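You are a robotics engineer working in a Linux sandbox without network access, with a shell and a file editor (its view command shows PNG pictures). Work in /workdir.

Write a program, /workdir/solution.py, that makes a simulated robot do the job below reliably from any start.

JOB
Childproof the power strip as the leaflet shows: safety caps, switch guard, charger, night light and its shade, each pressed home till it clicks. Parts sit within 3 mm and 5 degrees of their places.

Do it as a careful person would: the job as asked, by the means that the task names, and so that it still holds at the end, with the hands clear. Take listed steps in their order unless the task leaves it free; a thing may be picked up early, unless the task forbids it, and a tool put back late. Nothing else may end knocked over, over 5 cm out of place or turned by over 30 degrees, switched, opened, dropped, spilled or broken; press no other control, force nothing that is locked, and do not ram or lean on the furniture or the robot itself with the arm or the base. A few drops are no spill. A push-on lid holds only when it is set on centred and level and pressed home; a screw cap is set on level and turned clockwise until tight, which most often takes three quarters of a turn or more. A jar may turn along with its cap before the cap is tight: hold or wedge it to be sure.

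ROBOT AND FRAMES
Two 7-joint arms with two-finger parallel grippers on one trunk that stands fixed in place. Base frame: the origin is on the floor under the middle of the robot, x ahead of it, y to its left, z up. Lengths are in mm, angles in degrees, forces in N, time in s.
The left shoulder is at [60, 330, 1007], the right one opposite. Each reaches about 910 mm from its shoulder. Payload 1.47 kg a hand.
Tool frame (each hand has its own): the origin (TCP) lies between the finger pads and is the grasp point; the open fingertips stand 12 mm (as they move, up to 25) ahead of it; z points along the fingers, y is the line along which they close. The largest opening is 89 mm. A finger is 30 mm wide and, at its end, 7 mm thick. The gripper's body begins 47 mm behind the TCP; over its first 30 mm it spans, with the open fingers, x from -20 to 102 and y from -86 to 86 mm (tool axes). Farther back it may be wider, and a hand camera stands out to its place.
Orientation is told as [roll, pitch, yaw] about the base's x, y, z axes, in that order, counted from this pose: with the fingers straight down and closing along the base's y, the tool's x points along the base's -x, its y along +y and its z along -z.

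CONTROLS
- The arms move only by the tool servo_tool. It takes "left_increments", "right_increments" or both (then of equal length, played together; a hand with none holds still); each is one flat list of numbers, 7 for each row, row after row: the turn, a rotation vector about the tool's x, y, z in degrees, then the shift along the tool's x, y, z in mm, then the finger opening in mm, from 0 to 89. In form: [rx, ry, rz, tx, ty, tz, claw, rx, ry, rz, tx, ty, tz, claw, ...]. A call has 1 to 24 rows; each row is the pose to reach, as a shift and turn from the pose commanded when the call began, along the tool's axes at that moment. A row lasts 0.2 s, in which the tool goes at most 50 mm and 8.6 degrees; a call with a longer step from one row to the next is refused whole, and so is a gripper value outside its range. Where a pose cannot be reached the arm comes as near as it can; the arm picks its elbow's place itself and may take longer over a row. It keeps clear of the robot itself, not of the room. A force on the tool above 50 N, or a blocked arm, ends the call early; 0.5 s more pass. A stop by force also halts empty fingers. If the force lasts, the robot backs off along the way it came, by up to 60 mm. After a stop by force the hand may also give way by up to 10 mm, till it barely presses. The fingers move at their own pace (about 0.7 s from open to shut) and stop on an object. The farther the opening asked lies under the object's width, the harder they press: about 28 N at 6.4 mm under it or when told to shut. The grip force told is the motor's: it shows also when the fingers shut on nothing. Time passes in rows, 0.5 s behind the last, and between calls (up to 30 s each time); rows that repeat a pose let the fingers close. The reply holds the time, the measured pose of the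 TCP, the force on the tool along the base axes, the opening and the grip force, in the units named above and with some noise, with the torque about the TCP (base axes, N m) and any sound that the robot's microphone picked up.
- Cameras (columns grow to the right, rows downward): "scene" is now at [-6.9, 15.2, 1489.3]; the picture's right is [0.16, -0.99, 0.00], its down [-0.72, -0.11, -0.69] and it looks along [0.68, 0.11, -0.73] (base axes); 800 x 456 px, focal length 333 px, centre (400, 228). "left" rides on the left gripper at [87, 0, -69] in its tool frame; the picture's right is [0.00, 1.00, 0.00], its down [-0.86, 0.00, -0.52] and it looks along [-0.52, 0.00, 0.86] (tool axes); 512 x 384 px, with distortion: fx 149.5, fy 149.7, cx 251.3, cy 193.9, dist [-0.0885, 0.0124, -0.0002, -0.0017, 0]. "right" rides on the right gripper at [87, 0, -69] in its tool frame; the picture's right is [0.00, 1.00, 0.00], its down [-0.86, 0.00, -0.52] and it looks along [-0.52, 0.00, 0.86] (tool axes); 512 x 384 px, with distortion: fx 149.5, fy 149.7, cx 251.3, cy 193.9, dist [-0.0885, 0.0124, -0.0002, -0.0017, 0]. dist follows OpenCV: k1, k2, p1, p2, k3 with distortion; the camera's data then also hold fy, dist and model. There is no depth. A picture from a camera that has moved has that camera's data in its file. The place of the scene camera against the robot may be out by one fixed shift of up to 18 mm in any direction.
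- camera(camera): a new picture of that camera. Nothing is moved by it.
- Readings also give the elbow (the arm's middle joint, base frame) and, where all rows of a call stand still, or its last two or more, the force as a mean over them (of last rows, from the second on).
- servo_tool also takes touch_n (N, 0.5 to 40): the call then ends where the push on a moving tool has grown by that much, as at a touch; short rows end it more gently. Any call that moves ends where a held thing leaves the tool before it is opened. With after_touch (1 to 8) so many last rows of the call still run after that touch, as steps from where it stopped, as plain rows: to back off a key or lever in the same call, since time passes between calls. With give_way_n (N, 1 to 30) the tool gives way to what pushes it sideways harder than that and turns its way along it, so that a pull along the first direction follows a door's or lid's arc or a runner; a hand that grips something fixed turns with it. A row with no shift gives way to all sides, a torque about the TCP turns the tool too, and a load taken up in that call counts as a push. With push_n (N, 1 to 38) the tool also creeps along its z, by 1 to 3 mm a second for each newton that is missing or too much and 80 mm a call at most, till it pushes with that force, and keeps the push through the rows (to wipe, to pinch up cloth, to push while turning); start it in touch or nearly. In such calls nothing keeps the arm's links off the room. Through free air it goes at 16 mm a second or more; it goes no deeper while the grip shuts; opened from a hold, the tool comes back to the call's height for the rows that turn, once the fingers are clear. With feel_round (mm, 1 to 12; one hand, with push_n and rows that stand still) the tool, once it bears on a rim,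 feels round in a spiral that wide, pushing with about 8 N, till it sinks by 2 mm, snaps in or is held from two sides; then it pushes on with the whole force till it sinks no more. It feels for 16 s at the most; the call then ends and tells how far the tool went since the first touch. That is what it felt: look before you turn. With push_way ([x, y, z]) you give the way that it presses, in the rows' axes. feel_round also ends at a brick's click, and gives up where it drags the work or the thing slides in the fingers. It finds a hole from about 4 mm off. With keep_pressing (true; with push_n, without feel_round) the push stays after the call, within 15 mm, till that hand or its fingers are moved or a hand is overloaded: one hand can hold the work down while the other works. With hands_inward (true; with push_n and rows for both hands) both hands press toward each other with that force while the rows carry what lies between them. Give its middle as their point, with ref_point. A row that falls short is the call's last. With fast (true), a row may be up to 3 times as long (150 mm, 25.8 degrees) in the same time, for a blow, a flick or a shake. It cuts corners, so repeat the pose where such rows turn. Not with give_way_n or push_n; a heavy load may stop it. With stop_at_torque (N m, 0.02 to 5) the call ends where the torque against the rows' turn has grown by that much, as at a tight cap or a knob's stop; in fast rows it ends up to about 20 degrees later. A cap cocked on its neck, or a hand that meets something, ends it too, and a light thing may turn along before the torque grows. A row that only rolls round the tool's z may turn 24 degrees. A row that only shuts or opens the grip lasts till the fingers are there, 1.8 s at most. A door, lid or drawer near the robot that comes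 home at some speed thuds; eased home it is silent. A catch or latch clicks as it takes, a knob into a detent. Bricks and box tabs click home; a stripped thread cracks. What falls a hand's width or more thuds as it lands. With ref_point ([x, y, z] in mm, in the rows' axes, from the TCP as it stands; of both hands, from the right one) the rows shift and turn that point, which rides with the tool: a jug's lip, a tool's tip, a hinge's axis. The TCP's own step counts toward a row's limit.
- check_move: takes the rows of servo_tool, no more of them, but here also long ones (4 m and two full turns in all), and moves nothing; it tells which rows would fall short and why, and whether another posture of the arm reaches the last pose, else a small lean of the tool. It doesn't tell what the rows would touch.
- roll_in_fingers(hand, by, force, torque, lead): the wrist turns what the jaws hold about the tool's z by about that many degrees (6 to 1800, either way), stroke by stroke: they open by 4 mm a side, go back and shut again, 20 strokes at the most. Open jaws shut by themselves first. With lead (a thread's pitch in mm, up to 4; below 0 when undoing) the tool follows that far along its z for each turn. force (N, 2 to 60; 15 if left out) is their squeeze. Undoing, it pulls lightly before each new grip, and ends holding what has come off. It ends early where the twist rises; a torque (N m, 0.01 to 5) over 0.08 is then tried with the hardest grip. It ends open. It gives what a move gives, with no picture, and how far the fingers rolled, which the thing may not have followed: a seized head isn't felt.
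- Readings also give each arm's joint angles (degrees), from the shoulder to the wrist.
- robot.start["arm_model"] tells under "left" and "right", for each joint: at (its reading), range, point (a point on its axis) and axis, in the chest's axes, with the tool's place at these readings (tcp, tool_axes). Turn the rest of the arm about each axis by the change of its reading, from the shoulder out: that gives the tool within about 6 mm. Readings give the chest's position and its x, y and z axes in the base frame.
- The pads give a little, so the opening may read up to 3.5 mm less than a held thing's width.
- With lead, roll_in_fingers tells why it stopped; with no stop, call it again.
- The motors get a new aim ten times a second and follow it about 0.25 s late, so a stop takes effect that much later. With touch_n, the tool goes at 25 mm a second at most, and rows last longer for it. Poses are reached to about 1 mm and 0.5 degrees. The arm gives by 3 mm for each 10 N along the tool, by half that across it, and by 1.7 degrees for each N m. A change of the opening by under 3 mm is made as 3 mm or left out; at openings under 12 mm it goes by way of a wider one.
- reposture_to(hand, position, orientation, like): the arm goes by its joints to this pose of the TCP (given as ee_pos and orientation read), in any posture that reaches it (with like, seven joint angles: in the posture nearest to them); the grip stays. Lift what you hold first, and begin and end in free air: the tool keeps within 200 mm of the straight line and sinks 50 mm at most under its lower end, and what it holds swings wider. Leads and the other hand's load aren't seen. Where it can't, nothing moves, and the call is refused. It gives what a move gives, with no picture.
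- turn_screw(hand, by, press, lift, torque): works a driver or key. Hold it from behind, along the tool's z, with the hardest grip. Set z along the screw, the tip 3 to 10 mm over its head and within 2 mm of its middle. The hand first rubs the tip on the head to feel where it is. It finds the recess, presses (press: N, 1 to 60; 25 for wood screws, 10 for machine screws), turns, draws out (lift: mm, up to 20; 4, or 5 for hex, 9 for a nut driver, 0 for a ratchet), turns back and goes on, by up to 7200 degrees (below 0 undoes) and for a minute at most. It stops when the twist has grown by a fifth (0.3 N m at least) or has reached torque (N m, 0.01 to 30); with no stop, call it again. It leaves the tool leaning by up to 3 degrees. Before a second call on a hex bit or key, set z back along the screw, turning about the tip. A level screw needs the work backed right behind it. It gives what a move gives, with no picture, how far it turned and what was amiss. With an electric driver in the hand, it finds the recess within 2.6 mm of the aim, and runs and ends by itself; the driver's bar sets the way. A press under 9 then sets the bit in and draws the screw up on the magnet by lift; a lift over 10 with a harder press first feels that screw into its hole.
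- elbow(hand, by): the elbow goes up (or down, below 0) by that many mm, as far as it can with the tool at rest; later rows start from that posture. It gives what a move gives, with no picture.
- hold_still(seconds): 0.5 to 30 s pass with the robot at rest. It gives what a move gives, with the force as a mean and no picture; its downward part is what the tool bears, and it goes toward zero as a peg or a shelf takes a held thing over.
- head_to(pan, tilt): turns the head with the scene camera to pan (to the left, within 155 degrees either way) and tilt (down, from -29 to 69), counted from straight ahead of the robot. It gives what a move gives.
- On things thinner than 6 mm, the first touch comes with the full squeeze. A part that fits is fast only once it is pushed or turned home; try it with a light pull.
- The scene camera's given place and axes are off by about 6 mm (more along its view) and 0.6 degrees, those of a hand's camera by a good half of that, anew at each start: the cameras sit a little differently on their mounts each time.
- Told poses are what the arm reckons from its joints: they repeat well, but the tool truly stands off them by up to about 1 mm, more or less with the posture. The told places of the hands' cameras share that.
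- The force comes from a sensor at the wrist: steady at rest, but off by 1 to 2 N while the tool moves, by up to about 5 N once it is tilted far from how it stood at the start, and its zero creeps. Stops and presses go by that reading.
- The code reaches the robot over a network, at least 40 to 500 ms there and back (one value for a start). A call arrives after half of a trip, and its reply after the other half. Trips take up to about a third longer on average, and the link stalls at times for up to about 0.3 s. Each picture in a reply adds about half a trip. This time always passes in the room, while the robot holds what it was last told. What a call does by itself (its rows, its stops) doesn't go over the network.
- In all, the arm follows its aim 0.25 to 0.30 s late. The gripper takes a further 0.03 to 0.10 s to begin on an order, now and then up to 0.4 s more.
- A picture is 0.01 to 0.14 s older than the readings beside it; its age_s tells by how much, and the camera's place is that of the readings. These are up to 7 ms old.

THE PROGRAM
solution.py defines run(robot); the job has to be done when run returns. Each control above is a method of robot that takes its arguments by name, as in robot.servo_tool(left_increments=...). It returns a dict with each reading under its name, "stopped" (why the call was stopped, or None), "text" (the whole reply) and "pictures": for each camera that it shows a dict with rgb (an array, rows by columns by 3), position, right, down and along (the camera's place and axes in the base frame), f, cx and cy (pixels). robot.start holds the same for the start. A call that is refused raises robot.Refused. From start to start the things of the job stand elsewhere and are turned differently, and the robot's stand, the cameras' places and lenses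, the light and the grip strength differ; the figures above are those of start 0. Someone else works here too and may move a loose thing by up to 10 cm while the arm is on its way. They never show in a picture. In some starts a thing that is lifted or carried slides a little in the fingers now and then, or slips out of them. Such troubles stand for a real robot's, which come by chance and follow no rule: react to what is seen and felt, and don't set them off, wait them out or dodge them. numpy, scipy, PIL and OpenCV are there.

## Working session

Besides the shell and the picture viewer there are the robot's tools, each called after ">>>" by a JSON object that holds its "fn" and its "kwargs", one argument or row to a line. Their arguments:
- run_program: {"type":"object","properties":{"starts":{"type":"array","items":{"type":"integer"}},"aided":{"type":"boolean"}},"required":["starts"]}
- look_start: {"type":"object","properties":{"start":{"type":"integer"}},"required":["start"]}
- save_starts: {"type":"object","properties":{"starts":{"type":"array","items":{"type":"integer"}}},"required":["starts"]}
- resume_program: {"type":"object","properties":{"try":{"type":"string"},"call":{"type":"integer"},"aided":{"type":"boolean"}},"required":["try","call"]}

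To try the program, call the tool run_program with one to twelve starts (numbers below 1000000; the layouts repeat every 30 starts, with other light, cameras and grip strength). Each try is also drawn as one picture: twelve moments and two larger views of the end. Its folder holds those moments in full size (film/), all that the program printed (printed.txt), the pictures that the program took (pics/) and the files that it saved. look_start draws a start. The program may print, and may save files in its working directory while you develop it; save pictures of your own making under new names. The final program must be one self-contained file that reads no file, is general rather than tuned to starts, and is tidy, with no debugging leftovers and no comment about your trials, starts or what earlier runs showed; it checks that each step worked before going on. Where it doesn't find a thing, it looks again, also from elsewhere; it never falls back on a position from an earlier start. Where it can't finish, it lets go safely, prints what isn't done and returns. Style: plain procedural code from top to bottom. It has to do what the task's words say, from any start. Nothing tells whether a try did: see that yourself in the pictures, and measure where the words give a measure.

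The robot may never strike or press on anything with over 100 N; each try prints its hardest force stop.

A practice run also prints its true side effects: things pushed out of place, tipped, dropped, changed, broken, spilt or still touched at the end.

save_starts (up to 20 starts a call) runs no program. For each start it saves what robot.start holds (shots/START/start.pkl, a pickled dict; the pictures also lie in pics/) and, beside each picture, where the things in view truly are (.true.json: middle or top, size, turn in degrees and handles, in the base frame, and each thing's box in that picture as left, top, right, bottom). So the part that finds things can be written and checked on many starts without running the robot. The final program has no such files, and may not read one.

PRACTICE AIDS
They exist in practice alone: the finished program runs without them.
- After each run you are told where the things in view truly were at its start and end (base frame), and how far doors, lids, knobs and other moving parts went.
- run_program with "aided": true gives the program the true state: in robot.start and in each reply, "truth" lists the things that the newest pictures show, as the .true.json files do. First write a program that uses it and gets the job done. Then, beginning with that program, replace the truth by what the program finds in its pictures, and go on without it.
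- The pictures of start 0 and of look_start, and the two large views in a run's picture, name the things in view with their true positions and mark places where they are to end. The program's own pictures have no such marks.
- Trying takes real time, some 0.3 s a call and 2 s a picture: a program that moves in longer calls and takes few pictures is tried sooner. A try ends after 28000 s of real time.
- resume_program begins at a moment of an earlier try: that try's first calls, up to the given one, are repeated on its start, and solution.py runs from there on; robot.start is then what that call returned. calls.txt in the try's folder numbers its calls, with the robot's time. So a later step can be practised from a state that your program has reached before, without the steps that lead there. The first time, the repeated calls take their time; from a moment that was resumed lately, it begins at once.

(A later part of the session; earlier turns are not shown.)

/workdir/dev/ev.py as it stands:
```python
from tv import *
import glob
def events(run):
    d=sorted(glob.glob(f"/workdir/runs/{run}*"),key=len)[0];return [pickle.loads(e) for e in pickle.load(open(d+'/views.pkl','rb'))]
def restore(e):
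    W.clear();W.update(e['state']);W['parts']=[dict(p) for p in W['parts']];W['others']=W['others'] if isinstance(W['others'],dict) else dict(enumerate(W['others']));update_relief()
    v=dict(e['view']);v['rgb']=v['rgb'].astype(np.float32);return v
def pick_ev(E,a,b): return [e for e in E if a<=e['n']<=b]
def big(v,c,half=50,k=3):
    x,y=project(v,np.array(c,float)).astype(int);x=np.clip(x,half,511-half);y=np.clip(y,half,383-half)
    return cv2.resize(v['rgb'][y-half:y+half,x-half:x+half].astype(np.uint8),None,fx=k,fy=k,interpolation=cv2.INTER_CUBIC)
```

```bash
cd /workdir/dev; cat src/40_motion.py src/50_plan.py
```

```text
# ---------------------------------------------------------------- the arms

SHOULDER = dict(left=np.array([60.0, 330, 1007]), right=np.array([60.0, -330, 1007]))
UPPER_ARM, FOREARM, WRIST = np.array([[52.5, 0, 293], [-77.5, 0, 342.5], [-76, 0, 246.8]])
JOINT_RANGE = np.array([[-175, -116, -175, -3, -175, -95, -175], [175, 118, 175, 181, 175, 178, 175]])
JOINT_SIGNS = dict(left=np.array([-1, 1, -1, 1, -1, 1, -1]), right=np.ones(7))
FLANGE = np.diag([-1.0, -1, 1])


def swings(axis, radians):
    """Rotation matrices about y (axis 1) or z (axis 2)."""
    a, b = (axis + 1) % 3, (axis + 2) % 3
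    R = np.tile(np.eye(3), (len(radians), 1, 1))
    R[:, a, a] = R[:, b, b] = np.cos(radians)
    R[:, b, a], R[:, a, b] = np.sin(radians), -np.sin(radians)
    return R


def arm_shape(hand, joints):
    """Elbows, wrists and tool poses for rows of joint angles."""
    turns = [swings(2 - i % 2, q) for i, q in enumerate(np.radians(joints * JOINT_SIGNS[hand]).T)]
    frames = list(itertools.accumulate(turns, np.matmul))
    elbows = SHOULDER[hand] + frames[2] @ UPPER_ARM
    wrists = elbows + frames[3] @ FOREARM
    tools = np.tile(np.eye(4), (len(joints), 1, 1))
    tools[:, :3, :3], tools[:, :3, 3] = frames[6] @ FLANGE, wrists + frames[5] @ WRIST
    return elbows, wrists, tools


def postures(hand, T):
    """Rows of joint angles that put the tool at a pose, for a range of the last joint's angles."""
    q7 = np.radians(np.arange(-165, 166, 3.0))
    hand_axes = T[:3, :3] @ FLANGE @ swings(2, -q7)
    to_wrist = T[:3, 3] - hand_axes @ WRIST - SHOULDER[hand]
    span = norm(to_wrist, axis=1)
    bend = (span ** 2 - UPPER_ARM @ UPPER_ARM - FOREARM @ FOREARM) / (2 * norm(UPPER_ARM) * norm(FOREARM))
    q4 = np.arccos(bend.clip(-1, 1)) + np.arctan(UPPER_ARM[0] / UPPER_ARM[2]) - np.arctan(FOREARM[0] / FOREARM[2])
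    chord = UPPER_ARM + swings(1, q4) @ FOREARM
    slant, ahead = np.arctan2(chord[:, 0], chord[:, 2]), to_wrist / span[:, None]
    side = (ahead * hand_axes[:, :, 1]).sum(1, keepdims=True)
    across = hand_axes[:, :, 1] - side * ahead
    swivel = -side / np.tan(q4 - slant)[:, None] / (norm(across, axis=1, keepdims=True) + 1e-9)
    across /= norm(across, axis=1, keepdims=True) + 1e-9
    valid, found = (abs(bend) < 1) & (abs(swivel[:, 0]) <= 1), [np.zeros((0, 7))]
    for way in (1, -1) if valid.any() else ():
        out = swivel * across + way * np.sqrt(1 - swivel.clip(-1, 1) ** 2) * np.cross(ahead, across)
        upper = np.stack([out, np.cross(ahead, out), ahead], -1) @ swings(1, -slant)
        rest = np.swapaxes(upper @ swings(1, q4), 1, 2) @ hand_axes
        q5, q6 = np.arctan2(-rest[:, 0, 1], rest[:, 1, 1]), np.arctan2(-rest[:, 2, 0], rest[:, 2, 2])
        for s in (1, -1):
            q1, q3 = np.arctan2(s * upper[:, 1, 2], s * upper[:, 0, 2]), np.arctan2(s * upper[:, 2, 1], -s * upper[:, 2, 0])
            found.append(np.c_[q1, s * np.arccos(upper[:, 2, 2].clip(-1, 1)), q3, q4, q5, q6, q7][valid])
    joints = np.degrees(np.vstack(found)) * JOINT_SIGNS[hand]
    return joints[((joints > JOINT_RANGE[0] + 8) & (joints < JOINT_RANGE[1] - 8)).all(1)]


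def arm_is_clear(elbows, wrists):
    points = np.array([wrists, (2 * wrists + elbows) / 3, elbows])
    return (points[..., 2] > height_at(W["bulk"], points) + 60).all(0)


def posture(hand, T, near=None):
    """The easiest posture for a pose of the tool: (its awkwardness, joint angles), or (inf, None)."""
    joints = postures(hand, T)
    if not len(joints):
        return np.inf, None
    elbows, wrists, _ = arm_shape(hand, joints)
    easy = SHOULDER[hand] + [0, 150 * np.sign(SHOULDER[hand][1]), 260]
    costs = norm(elbows - easy, axis=1) / 100 + ((joints / [90, 200, 90, 1e3, 110, 200, 140]) ** 2).sum(1)
    if near is not None:
        costs += abs(joints - near).max(1) / 100
    costs[~arm_is_clear(elbows, wrists)] = np.inf
    return costs.min(), joints[costs.argmin()] if costs.min() < np.inf else None


def outward(hand, point):
    way = (point - SHOULDER[hand]) * [1, 1, 0]
    return way / norm(way)


@functools.cache
def gripper_points(opening):
    points = []
    for box in gripper_boxes(opening) + [((-45, 45), (-45, 45), (-290, -190))]:
        spacing = 6 if box[2][0] > -50 else 14 if box[2][0] > -150 else 30
        points += itertools.product(*[np.linspace(a, b, int((b - a) / spacing) + 2) for a, b in box])
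    return np.array(points)


def clearance(heights, tools, points):
    """How high above a relief the lowest of the tool's points is, for each of its poses."""
    placed = points @ np.swapaxes(tools[..., :3, :3], -1, -2) + tools[..., None, :3, 3]
    return (placed[..., 2] - height_at(heights, placed)).min(-1)


def widened(heights, by):
    return cv2.dilate(heights, cv2.getStructuringElement(cv2.MORPH_ELLIPSE, (by + 1, by + 1)))


# ------------------------------------------------------------------ moving

def reading(hand, name):
    return np.array(W["readings"][f"{hand}_{name}"], float)


def tool_pose(hand):
    T = shift(*reading(hand, "ee_pos"))
    T[:3, :3] = Rotation.from_euler("xyz", reading(hand, "orientation"), degrees=True).as_matrix()
    return T @ DOWN


def held_pose():
    return tool_pose(W["held"]["hand"]) @ inv(W["held"]["grasp"])


def holding(hand):
    return reading(hand, "grip_width") > 3


def take_note(hand, reply, aim):
    """Keep a reply's readings. True if the move ran to its end."""
    W["readings"].update(reply)
    W["clicks"] += "snap" in str(reply.get("heard"))
    W["aim"][hand] = tool_pose(hand) if reply["stopped"] else aim
    if W["held"] and not holding(W["held"]["hand"]):
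        W["held"].setdefault("lost_at", held_pose()[:3, 3])
    return not reply["stopped"]


def move(hand, T, step=40.0, **options):
    """Servo the tool straight to a pose. True if nothing stopped it."""
    way = inv(W["aim"][hand]) @ T
    full = np.r_[rotvec(way), way[:3, 3]]
    count = int(max(norm(full[:3]) / 8, norm(full[3:]) / step)) + 1
    rows = [np.r_[full * (i + 1) / count, W["opening"][hand]] for i in range(min(count, 24))]
    reply = W["robot"].servo_tool(**{f"{hand}_increments": np.ravel(rows).tolist()}, **options)
    finished = take_note(hand, reply, W["aim"][hand] @ shift(*rows[-1][3:6]) @ turn(*rows[-1][:3]))
    return move(hand, T, step, **options) if finished and count > 24 else finished


def glide(hand, T):
    """Move through free air, once more if the move is cut short."""
    return move(hand, T) or move(hand, T)


def grip(hand, opening):
    if opening != W["opening"][hand]:
        W["opening"][hand] = float(opening)
        glide(hand, W["aim"][hand])


def raised(T, height):
    return shift(z=height) @ T


def swing_is_clear(hand, start, end):
    """Whether the hand, what it holds and the arm keep off the table's things between two postures."""
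    elbows, wrists, tools = arm_shape(hand, np.linspace(start, end, 25))
    points = gripper_points(round(float(reading(hand, "grip_width"))))
    if W["held"]:
        shape = PARTS[W["held"]["kind"]]["shape"]
        points = np.vstack([points] + [carry(inv(W["held"]["grasp"]), patch[1]) for patch in shape])
    room = clearance(widened(relief(W["parts"]), 8), tools, points)
    return room.min() > min(20, room[0] - 2, room[-1] - 2) and arm_is_clear(elbows, wrists)[3:-3].all()


def repose(hand, T, joints):
    angles = Rotation.from_matrix((T @ DOWN)[:3, :3]).as_euler("xyz", degrees=True)
    reply = W["robot"].reposture_to(hand=hand, position=T[:3, 3].tolist(), orientation=angles.tolist(), like=joints.tolist())
    return take_note(hand, reply, T)


def hop(hand, T, joints):
    """Go to a pose by the joints: at once if the robot finds the way, else in short hops."""
    now = reading(hand, "joint angles")
    for count in (1, int(abs(joints - now).max() / 30) + 2):
        path = np.linspace(now, joints, count + 1)[1:]
        try:
            return all(repose(hand, *stop) for stop in zip([*arm_shape(hand, path)[2][:-1], T], path))
        except W["robot"].Refused:
            continue
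    return False


def swing(hand, T):
    """Go to a pose by the joints, rising at either end as far as is needed. False if there is no clear way."""
    def lifted(pose, height):
        return shift(*(-0.3 * height * outward(hand, pose[:3, 3]))) @ raised(pose, height)

    now = reading(hand, "joint angles")
    for before, after in sorted(itertools.product((0, 50, 110), repeat=2), key=sum):
        first, last = lifted(W["aim"][hand], before), lifted(T, after)
        risen = postures(hand, first) if before else now[None]
        end = posture(hand, last, now)[1]
        if len(risen) and end is not None and swing_is_clear(hand, risen[norm(risen - now, axis=1).argmin()], end):
            return (not before or glide(hand, first)) and hop(hand, last, end) and (not after or glide(hand, T))
    return False


def rest_pose(hand):
    return shift(330, 520 * np.sign(SHOULDER[hand][1]), 1000) @ turn(z=180) @ DOWN


def park(hand):
    if norm(W["aim"][hand] - rest_pose(hand)) > 1 and not swing(hand, rest_pose(hand)):
        glide(hand, shift(*(-60 * outward(hand, W["aim"][hand][:3, 3]))) @ raised(W["aim"][hand], 100))
        swing(hand, rest_pose(hand))


def travel(hand, T):
    """Take a hand to a pose in free air, with the other one out of the way. True if it got there."""
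    park(HANDS[1 - HANDS.index(hand)])
    if not swing(hand, T) and not (W["held"] and "lost_at" in W["held"]):
        park(hand)
        swing(hand, T)
    return norm(tool_pose(hand)[:3, 3] - T[:3, 3]) < 5


def lower(hand, T, force=4, step=2.5):
    """Move down to a pose gently, ending at a touch. Returns how far above it the tool is."""
    move(hand, T, step, touch_n=force)
    return tool_pose(hand)[2, 3] - T[2, 3]


def feel_in(hand, radius, force):
    """Feel round for the way in and push down."""
    way = W["aim"][hand][:3, :3].T @ [0, 0, -1]
    reply = W["robot"].servo_tool(**{f"{hand}_increments": [0, 0, 0, 0, 0, 0, W["opening"][hand]] * 15},
                                  push_n=force, push_way=way.tolist(), feel_round=radius)
    take_note(hand, reply, None)
    W["aim"][hand] = tool_pose(hand)


def press(hand, zero, limit, floor):
    """Push straight down, yielding sideways, until a click, a force or a height is reached; then ease off."""
    clicks, force = W["clicks"], reading(hand, "force") - zero
    for _ in range(25):
        if W["clicks"] > clicks or force[2] > limit - 1.5 or tool_pose(hand)[2, 3] < floor:
            break
        depth = np.clip((limit - force[2]) / 2.5, 1, 3)
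        aside = np.clip(0.25 * force, -2, 2) - 0.2 * depth * outward(hand, W["aim"][hand][:3, 3]) * (force[2] > 3)
        if not move(hand, shift(aside[0], aside[1], -depth) @ W["aim"][hand]):
            break
        force = reading(hand, "force") - zero
    deepest = tool_pose(hand)
    move(hand, deepest, step=8)
    return deepest[2, 3]

# ---------------------------------------------------------------- planning
# A place is a pose that a part has or may be given. A grasp is the tool's pose
# in the part's frame: the pads lie on two of its sides, pitched by some angle.

@functools.cache
def grasp_sets(kind):
    """The grasps of a part, in sets of one orientation."""
    (w, d, h), sets = PARTS[kind]["size"], []
    for spin, pitch in itertools.product(range(0, 360, 30 if kind == "shade" else 90), range(-90, 91, 15)):
        width, length = (w, d) if spin % 180 else (d, w)
        flat = 7 if kind == "shade" else length / 2 - 4
        face = np.array(list(itertools.product(np.arange(-flat, flat + 0.1), [0], np.arange(1, h - 0.9, 0.5))))
        found = []
        for x, low in itertools.product(range(-20, 21, 4), [-6, -2, 2, 4] + list(range(7, h - 4, 4))):
            tip = shift(x, 0, low + 15 * abs(np.sin(np.radians(pitch)))) @ turn(y=pitch) @ DOWN
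            on_pad = carry(inv(tip), face)
            covered = (abs(on_pad[:, 0]) < 15) & (on_pad[:, 2] < 0) & (on_pad[:, 2] > -35)
            if covered.sum() > 70:
                askew = abs(face[covered, 0].mean()) + 0.5 * abs(on_pad[covered, 0].mean())
                found.append((300 / covered.sum() + askew / (2 if kind == "shade" else 8),
                              turn(z=spin) @ tip @ shift(z=-tip_reach(width))))
        costs, poses = zip(*sorted(found, key=lambda entry: entry[0]))
        sets.append(dict(pitch=abs(pitch), width=width, costs=np.array(costs), poses=np.array(poses)))
    return sets


def place_at(pose, heights, drop=0, steepest=90, **more):
    """A part may be let go up to drop above the place, from a grasp pitched by steepest at the most."""
    return dict(pose=pose, heights=heights, drop=drop, steepest=steepest, costs={}, **more)


def surroundings(part):
    """The relief without a part: as it is, and with its things a little and well widened."""
    heights = relief([other for other in W["parts"] if other is not part])
    return heights, widened(heights, 2), widened(heights, 6)


def jaw_points(width, gap):
    """The gripper round a part, opened by a gap, its fingertips as far out as when they shut."""
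    return gripper_points(width + gap) + [0, 0, tip_reach(width) - tip_reach(width + gap)]


def hold_costs(place, hand, grasps):
    """How hard it is for a hand to hold a part at a place, for each grasp of a set; inf where it can't."""
    tools = place["pose"] @ grasps["poses"]
    lean, out = 180 - tilt(tools[0]), outward(hand, tools[0, :3, 3])
    if lean > 72 or abs(tools[0, 2, 1]) > 0.4 or grasps["pitch"] > place["steepest"]:
        return np.inf
    for spare in (35, 15, 5, -5, -15):
        strain = posture(hand, shift(*(spare * out)) @ raised(tools[0], 25))[0]
        if strain < np.inf:
            break
    else:
        return np.inf
    _, tight, loose = place["heights"]
    lack = np.maximum(1.4 - clearance(tight, tools, jaw_points(grasps["width"], 7)), 0)
    crowded = clearance(loose, tools, jaw_points(grasps["width"], 12)) + lack < 1
    costs = 0.15 * strain + (lean / 45) ** 2 + (35 - spare) / 40 + 0.4 * lack + crowded
    costs += (grasps["pitch"] / place["steepest"]) ** 2 * (2 if "goal" in place else 0.5)
    beyond = (tools[:, :3, 3] - tools[0, :3, 3]) @ out + 5 > spare
    return np.where(beyond | (lack > place["drop"]), np.inf, costs)


def transfer(kind, start, target):
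    """The best way for one hand to take a part from one place to another."""
    best = dict(cost=np.inf)
    for (index, grasps), hand in itertools.product(enumerate(grasp_sets(kind)), HANDS):
        costs = grasps["costs"]
        for place in (start, target):
            if costs.min() >= best["cost"]:
                break
            if (hand, index) not in place["costs"]:
                place["costs"][hand, index] = hold_costs(place, hand, grasps)
            costs = costs + place["costs"][hand, index]
        if costs.min() < best["cost"]:
            best = dict(cost=costs.min(), hand=hand, grasp=grasps["poses"][costs.argmin()], width=grasps["width"],
                        start=start, target=target, key=(hand, index))
    return best


def transfers(kind, start, targets):
    ways = [transfer(kind, start, target) for target in targets]
    return sorted((way for way in ways if way["cost"] < np.inf), key=lambda way: way["cost"])


def stands(heights):
    """Places for an upright part over the boards' free holes."""
    places = []
    for index, board in enumerate(W["boards"]):
        for x, y in HOLES:
            if height_at(heights[0], patch_of_table(carry(board, (x, y, 0)), 24, 4, 0)).max() < board[2, 3] + 1:
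                places += [place_at(board @ shift(x, y) @ turn(z=yaw), heights, drop=5, board=index)
                           for yaw in range(0, 360, 30)]
    return places


def plan(part, goals):
    """The next transfer on a part's easiest way to one of its goals on the strip, or None."""
    kind, heights = part["kind"], surroundings(part)
    start = place_at(part["pose"], heights)
    start["costs"].update({key: np.inf for key in part["failed"]})
    seats = [(goal, goal @ turn(z=yaw)) for goal in goals for yaw in range(0, 360, max(PARTS[kind]["symmetry"], 30))]
    ends = [place_at(W["strip"] @ seat, heights, steepest=35, goal=goal, seat=seat) for goal, seat in seats]
    ways = transfers(kind, start, ends)[:1] if part["sure"] else []
    if not ways or ways[0]["cost"] > 6:
        onward = ((way, transfers(kind, way["target"], ends)) for way in transfers(kind, start, stands(heights)))
        ways += itertools.islice((dict(way, cost=0.6 * (way["cost"] + rest[0]["cost"]) + 2) for way, rest in onward if rest), 6)
    return min((way for way in ways if way["cost"] < 10), key=lambda way: way["cost"], default=None)


def refuge():
    """The easiest place over a hole for the part that is held, or None."""
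    held = W["held"]
    grasps = dict(pitch=0, width=held["width"], poses=held["grasp"][None])
    options = [(np.min(hold_costs(place, held["hand"], grasps)), place) for place in stands(surroundings(None))]
    return min((option for option in options if option[0] < np.inf), key=lambda option: option[0], default=(0, None))[1]


@functools.cache
def surface(kind):
    """Points all over a part's outside."""
    points = []
    for _, corners, normal in PARTS[kind]["shape"]:
        if normal is None:
            a, b, c = corners[ConvexHull(corners).simplices].transpose(1, 0, 2)
            points += [a + (b - a) * i / 12 + (c - a) * j / 12 for i in range(13) for j in range(13 - i)]
    points = np.vstack(points)
    return points[np.unique((points / 1.5).round(), axis=0, return_index=True)[1]]


def pinches(part, heights):
    """Rough grips on a part that no pad can lie flat on, the firmest first: (cost, tool pose, width)."""
    cloud, centre, found = carry(part["pose"], surface(part["kind"])), middle(part["kind"], part["pose"]), []
    level_axis = part["pose"][:3, abs(part["pose"][2, :2]).argmin()]
    for yaw in np.degrees(np.arctan2(level_axis[1], level_axis[0])) + np.arange(0, 360, 15):
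        ahead, closing = turn(z=yaw)[:3, :2].T
        across = (cloud - centre) @ closing
        width = round(np.ptp(across))
        for pitch, x in itertools.product(range(-60, 61, 15), range(-18, 19, 6)):
            spot = centre + closing * (across.max() + across.min()) / 2 + ahead * x
            T = shift(*spot) @ turn(z=yaw) @ turn(y=pitch) @ DOWN @ shift(z=10 - tip_reach(width))
            T = raised(T, max(1.2 - clearance(heights[1], T, jaw_points(width, 9)), 0))
            x, y, z = carry(inv(T), cloud).T
            between = np.c_[x, y, z][(abs(x) < 15) & (z < tip_reach(width)) & (z > -12)]
            if len(between) > 10 and np.ptp(between[:, 1]) > width - 4:
                ends = [between[s * between[:, 1] > (s * between[:, 1]).max() - 0.8] for s in (1, -1)]
                skew = norm((ends[0].mean(0) - ends[1].mean(0))[::2]) / width
                pad = min(len(end) for end in ends)
                found.append((6 * skew + (width - np.ptp(between[:, 1])) + 3 / pad ** 0.5 + (pitch / 50) ** 2, T, width))
    return sorted(found, key=lambda entry: entry[0])


def free_spots(hand, heights):
    """Two spots on the bare table within easy reach."""
    room = 2 * cv2.distanceTransform(np.uint8((heights < W["table"] + 1) & (W["top"] > 0)), cv2.DIST_L2, 3)
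    points = table_points(2, W["table"])
    merit = np.minimum(room, 70) - abs(norm((points - SHOULDER[hand])[..., :2], axis=2) - 500) / 8
    first = points.reshape(-1, 3)[merit.argmax()]
    merit[norm(points - first, axis=2) < 80] = -np.inf
    return first, points.reshape(-1, 3)[merit.argmax()]


def bed(part, hand, grasp, width, heights):
    """Where to lay a held part down so that it lies free, its top up or towards the shoulder: (cost, pose)."""
    kind, best = part["kind"], (np.inf, None)
    closing = (part["pose"] @ grasp)[:3, 1]
    rolls = (0, -45, 45, -90, 90) if tilt(part["pose"]) > 110 else (0,)
    for spot, roll, yaw in itertools.product(free_spots(hand, heights[0]), rolls, range(0, 360, 30)):
        T = turn(z=yaw) @ turn(*(roll * closing)) @ part["pose"]
        T = shift(*(spot - middle(kind, T))[:2], spot[2] - lowest(kind, T)) @ T
        lack, lean = max(1.5 - clearance(heights[2], T @ grasp, jaw_points(width, 12)), 0), 180 - tilt(T @ grasp)
        cost = 3 * T[:3, 2] @ outward(hand, spot) + abs(tilt(T) - 90) / 8 * (len(rolls) > 1) + lack / 3 + (lean / 45) ** 2
        if cost < best[0] and lack < 8 and lean < 65:
            cost += 0.15 * posture(hand, raised(T @ grasp, 25))[0]
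            best = min(best, (cost, raised(T, lack)), key=lambda entry: entry[0])
    return best


def plan_shunt(part):
    """A transfer that takes a part out of an awkward spot, by a grip that hasn't failed yet; or None."""
    heights, tried, passed = surroundings(part), [], part["failed"].count("pinch")
    for (cost, T, width), hand in itertools.product(pinches(part, heights), HANDS):
        spare = shift(*(5 * outward(hand, T[:3, 3])))
        if all(abs(T[:3, 1] @ axis) < 0.99 for axis in tried) and posture(hand, spare @ raised(T, 20))[0] < np.inf:
            grasp = inv(part["pose"]) @ T
            pose = bed(part, hand, grasp, width, heights)[1]
            if pose is not None and len(tried) < passed:
                tried.append(T[:3, 1])
            elif pose is not None:
                return dict(cost=cost, hand=hand, grasp=grasp, width=width, start=place_at(part["pose"], heights),
                            target=place_at(pose, heights, rough=True), key="pinch")
    return None
```

```bash
cd /workdir/dev; cat src/55_look.py src/60_actions.py src/70_run.py; cat dbg.py; cat mk.sh
```

```text
# ----------------------------------------------------------------- looking

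COUNTS = dict(guard=1, shade=1, light=1, charger=1, cap=4)


def take_view(hand):
    picture = W["robot"].camera(camera=hand)["pictures"][hand]
    return make_view(hand, picture, tool_pose(hand), float(reading(hand, "grip_width")))


def update_relief():
    W["ground"] = relief()
    W["bulk"] = widened(W["ground"], 50)
    for part in W["parts"]:
        if part["seat"] is not None:
            part["pose"] = W["strip"] @ part["seat"]


def aimed(hand, point, lean, spin, across, up):
    """A turn of the tool, and the line of sight on which its camera then has a point."""
    out = outward(hand, point)
    T = turn(z=np.degrees(np.arctan2(out[1], out[0]))) @ turn(y=-lean) @ turn(z=spin) @ DOWN
    return T, (T @ turn(y=up - 31) @ turn(x=across))[:3, 2]


def look(part, earlier):
    """A close view of a part: of its marks, and from a side that the earlier views lack. None if there is no way."""
    point, marked = middle(part["kind"], part["pose"]), part["pose"][:3, :3] @ PARTS[part["kind"]]["shape"][1][2]
    heights = np.maximum(widened(relief(W["parts"]), 8), W["ground"] + 25)
    hiding, options = surroundings(part)[0], []
    lines = [(point - eye(view)[:3, 3]) / norm(point - eye(view)[:3, 3]) for view in earlier]
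    seen = max([0.0] + [-line @ marked for line in lines])
    for hand, *angles in itertools.product(HANDS, (0, 20, 45), range(60, 301, 60), (-33, 0, 33), (-3, 15, 35)):
        T, sight = aimed(hand, point, *angles)
        ranges, slant = np.arange(135, 256, 15), np.degrees(np.arccos(-sight[2]))
        tools = np.array([shift(*(point - r * sight - carry(T, CAMERA))) @ T for r in ranges])
        clear = np.flatnonzero(clearance(heights, tools, gripper_points(89)) > 20) if slant < 62 else []
        if len(clear):
            tool, path = tools[clear[0]], point - np.outer(np.arange(6, 120, 4), sight)
            cost = ranges[clear[0]] / 60 + abs(slant - (42 if earlier else 25)) / 20
            cost += 3 * (height_at(hiding, path) > path[:, 2]).any() + sum(3 * ramp(sight @ line, 0.5, 1) for line in lines)
            cost += norm(tool[:3, 3] - W["aim"][hand][:3, 3]) / 500 - 4 * max(min(-sight @ marked, 0.8) - seen, 0)
            options.append((cost + 0.2 * posture(hand, tool)[0], hand, tool))
    for cost, hand, T in sorted(options, key=lambda option: option[0])[:4]:
        if cost < np.inf:
            grip(hand, 89)
            if travel(hand, T):
                return take_view(hand)
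    return None


def sweep(spots, height):
    """Wide views from over spots (x, y, lean) on each hand's side of the table."""
    views = []
    for hand in HANDS:
        grip(hand, 89)
        for x, y, lean in spots:
            T = turn(y=-lean) @ turn(z=180) @ DOWN
            T[:3, 3] = np.array([x, y * np.sign(SHOULDER[hand][1]), height]) - carry(T, CAMERA)
            if posture(hand, T)[0] < np.inf and travel(hand, T):
                views.append(take_view(hand))
    return views


def view_strip():
    """Views of the strip by each hand, with the camera on several sides of it."""
    views, point = [], carry(W["strip"], (26, 0, 0))
    for hand in HANDS:
        for lean, spin in ((20, 180), (10, 90), (0, 10), (10, 270)):
            T, sight = aimed(hand, point, lean, spin, 0, 14)
            T[:3, 3] = point - 185 * sight - carry(T, CAMERA)
            if posture(hand, T)[0] < np.inf and travel(hand, T):
                views.append(take_view(hand))
    return views


def map_table(views):
    W["boards"] = max(find_boards(views), W["boards"], key=len)
    W["others"] |= find_bin(views) | find_leaflet(views)
    W["top"] = find_top(views) | W.get("top", 0)
    update_relief()


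def around(T):
    """The parts near a pose, held or not, as things that may hide what is there."""
    parts = W["parts"] + ([dict(W["held"], pose=held_pose())] if W["held"] else [])
    return [(shown(part["kind"], part["pose"]), part["pose"]) for part in parts
            if norm((part["pose"] - T)[:2, 3]) < 200]


def relocate_strip(views, guess):
    """Fit the strip's pose to these views. False if it isn't about where it is guessed to be."""
    pose, share = fit(views, STRIP, guess, (5, 5, 0, 0, 0, 3), reaches=(4, 2, 2), in_front=around(guess))
    if share > 0.45:
        W["strip"] = pose
        update_relief()
    return share > 0.45


def list_parts(views):
    """Add the parts that these views show to those that are known."""
    for kind, count in COUNTS.items():
        missing = count - sum(part["kind"] == kind for part in W["parts"])
        if missing > 0:
            W["parts"] += find_parts(views, kind, missing)


def survey():
    """Find the strip, calibrate the cameras on it and map the table. False if there is no strip."""
    views = []
    for spots in SWEEPS:
        views += sweep(spots, 1000)
        for hand in HANDS:
            white = np.median([wood_colour(view) for view in views if view["name"] == hand], 0) / [1.21, 1, 0.66]
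            W["white"][hand] = white / white[1]
        score, strip = find_strip(views)
        if score > 0.35:
            break
    else:
        return False
    W["strip"] = strip
    map_table(views)
    close = view_strip()
    calibrate(close + [view for view in views if norm(eye(view)[:3, 3] - strip[:3, 3]) < 300])
    views += close
    for hand in HANDS:
        balance(hand, [view for view in views if view["name"] == hand])
    for view in views:
        view.pop("maps", None)
    map_table(views[:len(views) - len(close)])
    list_parts(views)
    if len(W["parts"]) < sum(COUNTS.values()):
        search()
    return True


SWEEPS = [[(590, 440, 20), (730, 420, 32), (730, 130, 32), (590, 130, 20)],
          [(480, 560, 10), (660, 600, 20), (800, 300, 35), (660, 280, 20), (480, 270, 10), (500, 40, 15)],
          [(560, 520, 15), (790, 500, 35), (640, 360, 20), (790, 180, 35), (640, 40, 20), (470, 170, 10)]]


def search():
    """Look over the whole table again, each time from other places."""
    W["searches"] += 1
    views = sweep(SWEEPS[W["searches"] % len(SWEEPS)], 965)
    if not relocate_strip(nearest(views, W["strip"][:3, 3], 3), W["strip"]):
        guess = find_strip(views)[1]
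        guess[2, 3] = W["strip"][2, 3]
        relocate_strip(nearest(views, guess[:3, 3], 3), guess)
    map_table(views)
    list_parts(views)
    W["stale"] = False


def forget(part):
    W["parts"] = [other for other in W["parts"] if other is not part]


def inspect(part):
    """Find a part's pose from close by, following it if it has been moved. False if it isn't to be seen."""
    kind, views = part["kind"], []
    for _ in range(8):
        point, view = middle(kind, part["pose"]), look(part, views)
        if view is None:
            break
        views.append(view)
        focused = [focus(view, point) for view in views]
        pose, quality, lead = recognise(focused, kind, guesses(focused, kind, point))
        if quality < 0.25 or likeness(focused[-1:], kind, pose)[1] < 0:
            forget(part)
            found = find_parts([view], kind, 1, norm((table_points(4, 0) - point)[..., :2], axis=2) < 170)
            if not found:
                return False
            part.update(found[0], rounds=part["rounds"])
            W["parts"].append(part)
            views = [view] if norm(middle(kind, part["pose"]) - point) < 30 else []
            continue
        part.update(pose=pose, quality=quality, sure=lead > 80, views=focused)
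        if len(views) >= (2 if part["sure"] and quality > 0.45 else 4):
            return True
    forget(part)
    return False

# ---------------------------------------------------------------- handling

def let_go(pose):
    """Open the fingers a little and rise clear, leaving the held part at a pose."""
    hand, part = W["held"]["hand"], W["held"]["part"]
    part["pose"], W["held"] = pose, None
    W["parts"].append(part)
    grip(hand, min(max(reading(hand, "grip_width"), 20) + 8, 89))
    glide(hand, raised(W["aim"][hand], 55))


def still_held():
    """False if the part has slipped out; it is then expected below the spot where that happened."""
    spot = W["held"].get("lost_at")
    if spot is not None:
        let_go(resting(W["held"]["kind"], (0, 0), 0, spot, height_at(W["ground"], spot)))
    return spot is None


def pick(part, way):
    """Take a part up. False if it has moved or isn't held; a way that fails is noted."""
    hand, kind, width, rough = way["hand"], part["kind"], way["width"], "rough" in way["target"]
    tool, heights = part["pose"] @ way["grasp"], way["start"]["heights"]
    gap = next((g for g in (16, 12) if clearance(heights[1], tool, jaw_points(width, g)) > 0.5), 9 if rough else 7)
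    above = carry(part["pose"], surface(kind))[:, 2].max() - carry(tool, jaw_points(width, gap))[:, 2].min()
    part["failed"].append(way["key"])
    grip(hand, min(width + gap, 89))
    if not travel(hand, raised(tool, above + 25)):
        return False
    view = focus(take_view(hand), middle(kind, part["pose"]))
    if has_moved(part, view):
        part["failed"].pop()
        return False
    part["pose"] = fit(part["views"] + [view], shown(kind, part["pose"]), part["pose"], (2, 2, 0, 0, 0, 2), reaches=(2, 2))[0]
    tool = part["pose"] @ way["grasp"]
    glide(hand, raised(tool, above + 20))
    if lower(hand, tool, step=5) > 3:
        glide(hand, raised(tool, above + 40))
        W["stale"] = len(part["failed"]) > 1
        return False
    grip(hand, 0)
    off = inv(tool) @ tool_pose(hand)
    forget(part)
    W["held"] = dict(part=part, kind=kind, hand=hand, width=width,
                     grasp=way["grasp"] @ shift(off[0, 3], 0, off[2, 3]) @ turn(y=rotvec(off)[1]))
    if not holding(hand) or not rough and abs(reading(hand, "grip_width") - width) > 4.5:
        let_go(part["pose"])
        return False
    glide(hand, raised(W["aim"][hand], 60))
    return still_held()


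def has_moved(part, view):
    return likeness([view], part["kind"], part["pose"])[1] < 0.1


def check_hold(view):
    """Correct the grasp if the part has slid in the fingers."""
    shape, believed = PARTS[W["held"]["kind"]]["shape"], held_pose()
    pose, share = fit([view], shape, believed, (3, 0, 3, 0, 5, 0), axes=tool_pose(W["held"]["hand"]))
    return pose, share


def carry_over(pose, height):
    """Bring the held part over a pose. False if there is no way or the part is lost."""
    arrived = travel(W["held"]["hand"], raised(pose @ W["held"]["grasp"], height))
    return still_held() and arrived


def put_down(target):
    """Stand the held part in a board's hole, or lay it on the table."""
    pose, held, hand = target["pose"], W["held"], W["held"]["hand"]
    if not carry_over(pose, 50):
        return
    if "board" in target:
        view, board = take_view(hand), W["boards"][target["board"]]
        check_hold(view)
        seen = fit([view], BOARD, board, (4, 4, 0, 0, 0, 1), reaches=(4, 2, 2), in_front=around(board))[0]
        pose = seen @ inv(board) @ pose
    tool = pose @ held["grasp"]
    tool = raised(tool, max(1.4 - clearance(target["heights"][1], tool, jaw_points(held["width"], 7)), 0))
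    glide(hand, raised(tool, 26))
    if lower(hand, tool, force=3) > 8 and "board" in target and holding(hand):
        feel_in(hand, 5, 10)
    held["part"]["failed"] = []
    let_go(pose)


def press_on_top(hand, part):
    """Press a part that sits in its place with the fingertips. Returns how high above its home it stays."""
    kind, T = part["kind"], W["aim"][hand].copy()
    opening, top = dict(cap=(0, 11), guard=(0, 18), charger=(0, 42), light=(13, 32), shade=(0, 33))[kind]
    grip(hand, opening)
    corner = -15 * np.sign(T[2, 0]) if abs(T[2, 0]) > 0.1 else 0
    T[:3, 3] += carry(part["pose"], (0, 0, top)) - carry(T, (corner, 0, tip_reach(opening)))
    glide(hand, raised(T, 35))
    zero = reading(hand, "force")
    lower(hand, raised(T, -2))
    height = press(hand, zero, 45, T[2, 3] - 4) - T[2, 3]
    glide(hand, raised(T, 50))
    return height


def install(seat):
    """Push the held part into its seat on the strip. True if it clicked home."""
    part, kind, hand = (W["held"][key] for key in ("part", "kind", "hand"))
    lead, clicks = dict(guard=10, shade=15).get(kind, 20), W["clicks"]
    if not carry_over(W["strip"] @ seat, lead + 25):
        return False
    for twist in (0, 3, -3):
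        view = take_view(hand)
        if not relocate_strip([view], W["strip"]):
            W["stale"] = True
            return False
        check_hold(view)
        home = W["strip"] @ seat @ turn(z=twist) @ W["held"]["grasp"]
        glide(hand, raised(home, lead + 5))
        zero = reading(hand, "force")
        lower(hand, raised(home, -1))
        if not still_held():
            return False
        if PARTS[kind]["pins"]:
            feel_in(hand, 4, 30)
        else:
            press(hand, zero, 20, home[2, 3] - 1)
        above = tool_pose(hand)[2, 3] - home[2, 3]
        if W["clicks"] > clicks or above < 0.5 * lead or not holding(hand):
            break
        glide(hand, raised(W["aim"][hand], lead + 25 - above))
    else:
        return False
    let_go(W["strip"] @ seat)
    for _ in range(2):
        if W["clicks"] == clicks:
            press_on_top(hand, part)
    if W["clicks"] > clicks:
        part["seat"] = seat
    return W["clicks"] > clicks

# ----------------------------------------------------------------- the job
# The leaflet's steps, with each part's place in the strip's frame.

STEPS = [("cap", [shift(-30, -34), shift(26, -34), shift(82, -34), shift(26, 34)]),
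         ("guard", [shift(*SWITCH)]),
         ("charger", [shift(82, 34)]),
         ("light", [shift(-30, 34)]),
         ("shade", [shift(-30, 34, 24)])]


def advance(kind, goals):
    """Bring a loose part one step nearer to a goal. Returns the goal if it is home there."""
    loose = [part for part in W["parts"] if part["kind"] == kind and part["seat"] is None]
    if not loose or W["stale"]:
        return search()
    part = min(loose, key=lambda part: (part["rounds"] // 4, part["rounds"] % 4 == 0, tilt(part["pose"])))
    part["rounds"] += 1
    if not inspect(part):
        return search()
    upright = tilt(part["pose"]) < 20
    part["sure"] |= upright and part["rounds"] > 2
    way = plan(part, goals) or plan_shunt(part)
    if way is None:
        part["failed"] = []
    if way is None or not pick(part, way):
        return None
    target = way["target"]
    if "goal" not in target:
        put_down(target)
    elif (upright or abs(reading(way["hand"], "grip_width") - way["width"]) < 1.3) and install(target["seat"]):
        return target["goal"]
    if W["held"]:
        put_down(refuge() or way["start"])
    if W["held"]:
        lower(way["hand"], raised(W["aim"][way["hand"]], W["table"] - lowest(kind, held_pose())), step=5)
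        let_go(held_pose())
    return None


def run(robot):
    W.clear()
    W.update(robot=robot, readings=dict(robot.start), clicks=0, searches=0, held=None, stale=False,
             table=740.0, strip=None, boards=[], others={}, parts=[], white={},
             mount={hand: np.eye(4) for hand in HANDS})
    W["aim"] = {hand: tool_pose(hand) for hand in HANDS}
    W["opening"] = {hand: 89.0 for hand in HANDS}
    update_relief()
    if not survey():
        print("Not done: the power strip was not found.")
        return
    for kind, goals in STEPS:
        for _ in range(6 + 4 * len(goals)):
            done = advance(kind, goals)
            goals = [goal for goal in goals if goal is not done]
            if not goals:
                break
        else:
            print(f"Not done: {len(goals)} {kind}")
    for hand in HANDS:
        park(hand)

# ======================= development logging =======================
import pickle, time, traceback
np.set_printoptions(precision=1,suppress=True,linewidth=200)
LOG=open('log.txt','w',buffering=1);D=dict(depth=0,n=0,pics=0,truth=[],events=[])
CZ=dict(cap=-4.5,light=9.5,charger=11,guard=9,shade=16.5)
def L(*a): print('%6.1f'%W.get('readings',{}).get('t',0),'c%d'%D['n'],' '*D['depth']+' '.join(str(x) for x in a),file=LOG)
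def yawof(T): return np.degrees(np.arctan2(T[1,0],T[0,0]))
def pd(kind,T):
    c=carry(T,(0,0,CZ[kind]));s=f'{kind}@{c} y{yawof(T):.0f} t{tilt(T):.0f}'
    tt=[t for t in D['truth'] if t['name'].endswith(kind)]
    if tt:
        t=min(tt,key=lambda t:norm(c-t['centre']));per=PARTS[kind]['symmetry']
        s+=f" ERR{c-t['centre']} dy{(yawof(T)-t['yaw']+per/2)%per-per/2:.0f} dt{tilt(T)-t['tilt']:.0f}"
    return s
def sd():
    T=W['strip'];s=f'strip {T[:3,3]} y{yawof(T):.1f}'
    for t in D['truth']:
        if t['name']=='power strip': s+=f" true {t['centre'][:2]} {t['yaw']}"
    return s
class Proxy:
    def __init__(s,r): s.r=r;s.start=r.start;s.Refused=r.Refused
    def __getattr__(s,name):
        def call(**kw):
            D['n']+=1
            try: r=getattr(s.r,name)(**kw)
            except s.Refused as e: L('REFUSED',name,e);raise
            if name=='camera': D['truth']=r.get('truth',[]);D['pics']+=1;return r
            h=kw.get('hand') or ('left' if 'left_increments' in kw else 'right')
            o={k:v for k,v in kw.items() if k in('touch_n','push_n','feel_round','give_way_n')};F=np.array(r[h+'_force'])
            if o or r['stopped'] or r.get('heard') or norm(F)>4:
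                L('.',name[:5],h[0],o,r[h+'_ee_pos'],r[h+'_orientation'],'F',F,'w',r[h+'_grip_width'],r.get('heard') or '',(r['stopped'] or '').replace('stopped in row','').split('; the comm')[0][:110],[v for k,v in r.items() if 'since' in k] or '')
            return r
        return call
def wrap(name,before=None,after=None):
    f=globals()[name]
    def g(*a,**k):
        if before: L(name,before(*a,**k))
        D['depth']+=bool(before)
        try: r=f(*a,**k)
        finally: D['depth']-=bool(before)
        if after:
            s=after(r,*a,**k)
            if s is not None: L('>'+name,s)
        return r
    globals()[name]=g
def wd(w):
    if w is None: return 'NONE'
    t=w['target'];lean=lambda p:round(180-tilt(p['pose']@w['grasp']))
    return f"{'GOAL' if 'goal' in t else 'STAND' if 'board' in t else 'BED'} {w['hand']} cost {w['cost']:.1f} lean {lean(w['start'])}>{lean(t)} w{w['width']} to {t['pose'][:3,3]}"
def slim(v): return {k:(x.astype(np.uint8) if k=='rgb' else x) for k,x in v.items() if k in('name','told','tool','rgb','focal','centre','dist','clear')}
def state(): return {k:W.get(k) for k in('table','strip','boards','others','white','mount','top')}|dict(parts=[{k:p.get(k) for k in('kind','pose','seat')} for p in W['parts']],held=W['held'] and {k:W['held'][k] for k in('kind','grasp','width')})
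def keep(r,hand):
    for t in D['truth']:
        if 'bin' in t['name'] or 'board' in t['name'] or 'leaflet' in t['name']:
            o=D.setdefault('furn',{}).setdefault(t['name'],t)
            if norm(np.subtract(o['centre'],t['centre']))>2.5: L('MOVED',t['name'],o['centre'],t['centre']);D['furn'][t['name']]=t
    D['events'].append(pickle.dumps(dict(view=slim(r),n=D['n'],where=[f.name for f in traceback.extract_stack() if f.name!='g'][-5:-1],truth=D['truth'],state=state())))
wrap('take_view',after=keep)
wrap('survey',lambda:'',lambda r:sd()+' boards %d others %d'%(len(W['boards']),len(W['others'])))
wrap('calibrate',after=lambda r,v:(round(r,2),len(v)))
wrap('find_strip',after=lambda r,v:round(r[0],2))
wrap('find_parts',after=lambda r,v,k,*a:[k]+['%.2f '%p['quality']+pd(k,p['pose']).split(' ERR')[0] for p in r])
wrap('search',lambda:'')
wrap('inspect',lambda p:p['kind'],lambda r,p:f"{r} {pd(p['kind'],p['pose'])} q{p['quality']:.2f} sure {p.get('sure')} views {len(p.get('views',[]))}")
wrap('plan',after=lambda r,*a:wd(r));wrap('plan_shunt',after=lambda r,*a:wd(r))
wrap('pick',lambda p,w:'',lambda r,p,w:f"{r} {pd(p['kind'],p['pose'])} w {reading(w['hand'],'grip_width')}")
wrap('travel',after=lambda r,h,T:None if r else f'FAILED {h} {T[:3,3]} at {tool_pose(h)[:3,3]}')
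wrap('swing',after=lambda r,h,T:None if r else f'no way {h} {T[:3,3]}')
wrap('relocate_strip',after=lambda r,v,g:f"{r} {fit(v,STRIP,W['strip'],(5,5,0,0,0,3),reaches=(2,),in_front=around(g))[1]:.2f} "+sd())
def chk(r,v):
    k=W['held']['kind'];B=held_pose();T=tool_pose(W['held']['hand']);d=inv(T)@r[0]@inv(B)@T
    return f"believed {pd(k,B)} || fit {r[1]:.2f} ERR{pd(k,r[0]).split('ERR')[-1]} pitch {rotvec(d)[1]:.1f}"
wrap('check_hold',after=chk)
wrap('has_moved',after=lambda r,p,v:f"{r} like {likeness([v],p['kind'],p['pose'])[1]:.2f} share {fit([v],shown(p['kind'],p['pose']),p['pose'],(1,1,0,0,0,1),reaches=(2,))[1]:.2f}")
wrap('recognise',after=lambda r,v,k,p:f"n{len(v)} q{r[1]:.2f} lead {min(r[2],999):.0f} {pd(k,r[0])}" if any(f.name=='inspect' for f in traceback.extract_stack()[-5:]) else None)
wrap('still_held',after=lambda r:None if r else 'DROPPED')
wrap('lower',after=lambda r,*a,**k:round(r,1))
wrap('put_down',lambda *a:'');wrap('install',lambda t:t[:3,3],lambda r,*a:r);wrap('press_on_top',lambda *a:'',lambda r,*a:round(r,1))
_run=run
def run(robot):
    t0=time.process_time()
    try: _run(Proxy(robot))
    except Exception: L(traceback.format_exc());raise
    finally:
        pickle.dump(D['events'],open('views.pkl','wb'));print('calls',D['n'],'pics',D['pics'],'cpu',round(time.process_time()-t0),'fitted',sum(p['seat'] is not None for p in W['parts']))
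#!/bin/bash
cd /workdir; bash dev/build.sh; cat dev/sol.py dev/dbg.py > solution.py; python -m pyflakes dev/sol.py 2>/dev/null; python -c "import ast;ast.parse(open('solution.py').read())"
```

View /workdir/start0/pics/000_scene.png

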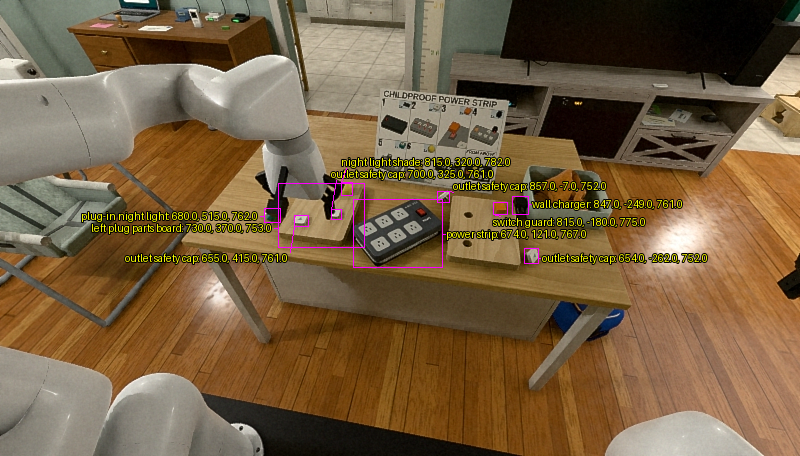

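```bash
cd /workdir; ls; ls dev; cat dev/t16.py; cat dev/sm.sh; cat dev/lg.sh; cat dev/reg.py; ls -d */018* 2>/dev/null
```

```text
dev
pics
runs
shots
solution.py
start0
build.sh
cal0.py
col.py
col2.py
collect.py
dbg.py
e1.py
e2.py
e3.py
ed.py
ev.py
kin0.py
last.sh
lg.sh
lr.sh
mk.sh
mos.py
reg.py
sm.sh
sol.py
src
t.py
t1.py
t10.py
t11.py
t12.py
t13.py
t14.py
t15.py
t16.py
t17.py
t18.py
t19.py
t2.py
t20.py
t21.py
t22.py
t23.py
t24.py
t25.py
t3.py
t4.py
t5.py
t6.py
t7.py
t8.py
t9.py
truth.py
tv.py
v0.py
x0.py
from tv import *
from truth import load as tl
GO=dict(cap=[shift(*p) for p in((-30,-34),(26,-34),(82,-34),(26,34))],guard=[shift(*SWITCH)],charger=[shift(82,34)],light=[shift(-30,34)],shade=[shift(-30,34,24)])
def truepose(k,t,sg=1):
    tl_=t['tilt'];rest={0:(0,0),57:(0,57*sg),55:(-55,0),67:(67,0),46:(-46,0),48:(0,48*sg),135:(135*sg,0)}.get(tl_,(-tl_,0) if tl_<20 else (tl_*sg,0))
    T=turn(z=t['yaw'])@turn(*rest);return shift(*(t['centre']-carry(T,(0,0,CZ[k]))))@T
def setup(s,sg=1):
    T=tl(s);W.clear();W.update(table=740.,parts=[],boards=[],others={})
    for t in T:
        P=shift(*t['centre'][:2])@turn(z=t['yaw']);n=t['name'];k=n.split()[-1]
        if k=='strip':W['strip']=raised(P,786)
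        elif k=='board':W['boards'].append(raised(P,766)@turn(z=90))
        elif k=='bin':W['others']['bin']=(BIN_ROOM,raised(P,815)@turn(z=90))
        elif k in PARTS:W['parts'].append(dict(kind=k,pose=truepose(k,t,sg),sure=True,failed=[],seat=None))
    W['others']['leaflet']=(LEAFLET,shift(935,W['strip'][1,3],740))
    W['ground']=relief();W['bulk']=widened(W['ground'],50);p=table_points(2,0);W['top']=np.uint8((p[...,0]>420)&(abs(p[...,1]-W['strip'][1,3])<600))
def desc(w):
    if w is None: return 'NONE'
    t=w['target'];lean=lambda p:round(180-tilt(p['pose']@w['grasp']))
    return f"{'G' if 'goal' in t else 'S' if 'board' in t else 'B'}{w['hand'][0]}({w['cost']:.1f} {lean(w['start'])}>{lean(t)}{' w%d'%w['width'] if 'rough' in t else ''})"
if __name__=='__main__':
  for s in (range(30) if len(sys.argv)<2 else map(int,sys.argv[1:])):
    setup(s,1 if s%2 else -1);o=f"{s} b{len(W['boards'])}";t0=time.time()
    for k in GO:
        goals=list(GO[k])
        for p in [p for p in W['parts'] if p['kind']==k]:
            o+=f" |{k[:2]}{round(tilt(p['pose']))}"
            for it in range(4):
                w=plan(p,goals) or plan_shunt(p);o+=' '+desc(w)
                if w is None: break
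                p['pose']=w['target']['pose']
                if 'goal' in w['target']: goals=[g for g in goals if g is not w['target']['goal']];break
    print(o,round(time.time()-t0),'s',flush=True)
#!/bin/bash
# sm.sh RUN: only the notable lines
for d in /workdir/runs/$1*; do echo "== $(basename $d)"; python3 - $d <<'P'
import sys,re
for l in open(sys.argv[1]+'/log.txt'):
    l=re.sub(' +',' ',l.strip());s=l.split(' ',1)[-1];show=False
    if re.search(r'Traceback|Error|File "|FAILED|DROPPED|MOVED|pick False|install False|inspect False|has_moved True|search|NONE|BED|relocate_strip (False|True 0\.[456])|passed its limit|blocked|no way (left|right)|thud|sure False',l): show=True
    m=re.search(r'>(inspect|check_hold).*?ERR\[(.*?)\] dy(\S+) dt(\S+)',l)
    if m:
        e=[abs(float(x)) for x in m[2].split()];t=int(re.search(r' t(\d+) ',l)[1])
        if max(e)>2.2 or abs(int(m[4]))>2 or abs(int(m[3]))>2 and abs(t-90)>10: show=True
    m=re.search(r'\. (servo|repos) \w \{\} .* F \[(.*?)\] w (\S+)',l)
    if m and m[1]=='repos' and max(abs(float(x)) for x in m[2].split())>5: show=True
    if show: print(' ',s.replace('the force on the tool ','').replace('(the readings are from after the stop)','').replace('believed ','')[:165])
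P
done
#!/bin/bash
# lg.sh RUN [grep-pattern]: compact log
for d in /workdir/runs/$1*; do echo "== $d"; grep -v '^ *[0-9.]* c[0-9]* *\. ' $d/log.txt | grep -v ' pick $\|>lower\|>recognise\|>relocate_strip True [01]\.[0789]\|>has_moved False\| inspect [a-z]*$\|>find_strip\|>calibrate\| survey $' | sed 's/^ *[0-9.]* //; s/  */ /g; s/believed //' | cut -c1-${2:-170}; done
# recognition regression over the logged inspections:  reg.py [kind] [-v]
from ev import *
import os
from multiprocessing import Pool
def cases(d):
    E=[pickle.loads(e) for e in pickle.load(open(d+'/views.pkl','rb'))];lines=open(d+'/log.txt').read().split('\n');out=[];a=None
    import re
    for l in lines:
        m=re.match(r' *\S+ c(\d+) +inspect (\w+)',l)
        if m: a=(int(m[1]),m[2])
        m=re.match(r' *\S+ c(\d+) +>inspect \w+ \w+@\[(.*?)\]',l)
        if m:
            es=[e for e in E if a[0]<e['n']<=int(m[1])];c=np.array(m[2].split(),float)
            tt=[[t for t in e['truth'] if t['name'].endswith(a[1]) and norm(c-t['centre'])<25] for e in es]
            if es and tt[-1]:
                es=[e for e,t in zip(es,tt) if t and norm(np.subtract(t[0]['centre'],tt[-1][0]['centre']))<1.5]
                if not any(o[2]['centre']==tt[-1][0]['centre'] for o in out): out.append((a[1],es,tt[-1][0]))
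    return out
def work(d):
    res=[]
    for k,es,t in cases(d):
        if KINDS and k not in KINDS: continue
        vs=[restore(e) for e in es[:4]];c=np.array(t['centre'],float)+[3,-3,4];vs=[focus(v,c) for v in vs]
        P,q,lead=recognise(vs,k,guesses(vs,k,c))
        e=carry(P,(0,0,CZ[k]))-t['centre'];per=PARTS[k]['symmetry'];dy=(np.degrees(np.arctan2(P[1,0],P[0,0]))-t['yaw']+per/2)%per-per/2
        bad=norm(e)>2.3 or abs(tilt(P)-t['tilt'])>4 or (abs(dy)>3 and abs(P[2,0])<.93)
        res.append((bad,k,q,lead,f"{os.path.basename(d)}:{es[0]['n']}-{es[-1]['n']} {k} n{len(vs)} {e.round(1)} tilt {t['tilt']}/{tilt(P):.0f} dy {dy:.0f} q {q:.2f} lead {min(lead,999):.0f}",[overlay(v,k,P,45,2) for v in vs[:2]],norm(e)))
    return res
KINDS=[a for a in sys.argv[1:] if a in PARTS]
if __name__=='__main__':
    runs=[a for a in sys.argv[1:] if a[0]=='0'] or ['01[789]','0[2-9]']
    ds=[d for r in runs for d in sorted(glob.glob(f'/workdir/runs/{r}*')) if os.path.exists(d+'/views.pkl')]
    R=sum(Pool(2).map(work,ds,1),[]);ims=[]
    for r in R:
        if r[0] or r[2]<.5 or r[3]<80 or '-v' in sys.argv: print('BAD' if r[0] else '   ',r[4]);ims+=(r[5]*2)[:2]
    for k in PARTS:
        rr=[r for r in R if r[1]==k]
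        if rr: print(k,len(rr),'bad',sum(r[0] for r in rr),'q %.2f err %.2f'%(np.mean([r[2] for r in rr]),np.mean([r[6] for r in rr])))
    if ims: sheet(ims[:48],8)
runs/018_start0
runs/018_start1
runs/018_start11
runs/018_start3
runs/018_start7
runs/018_start9
```

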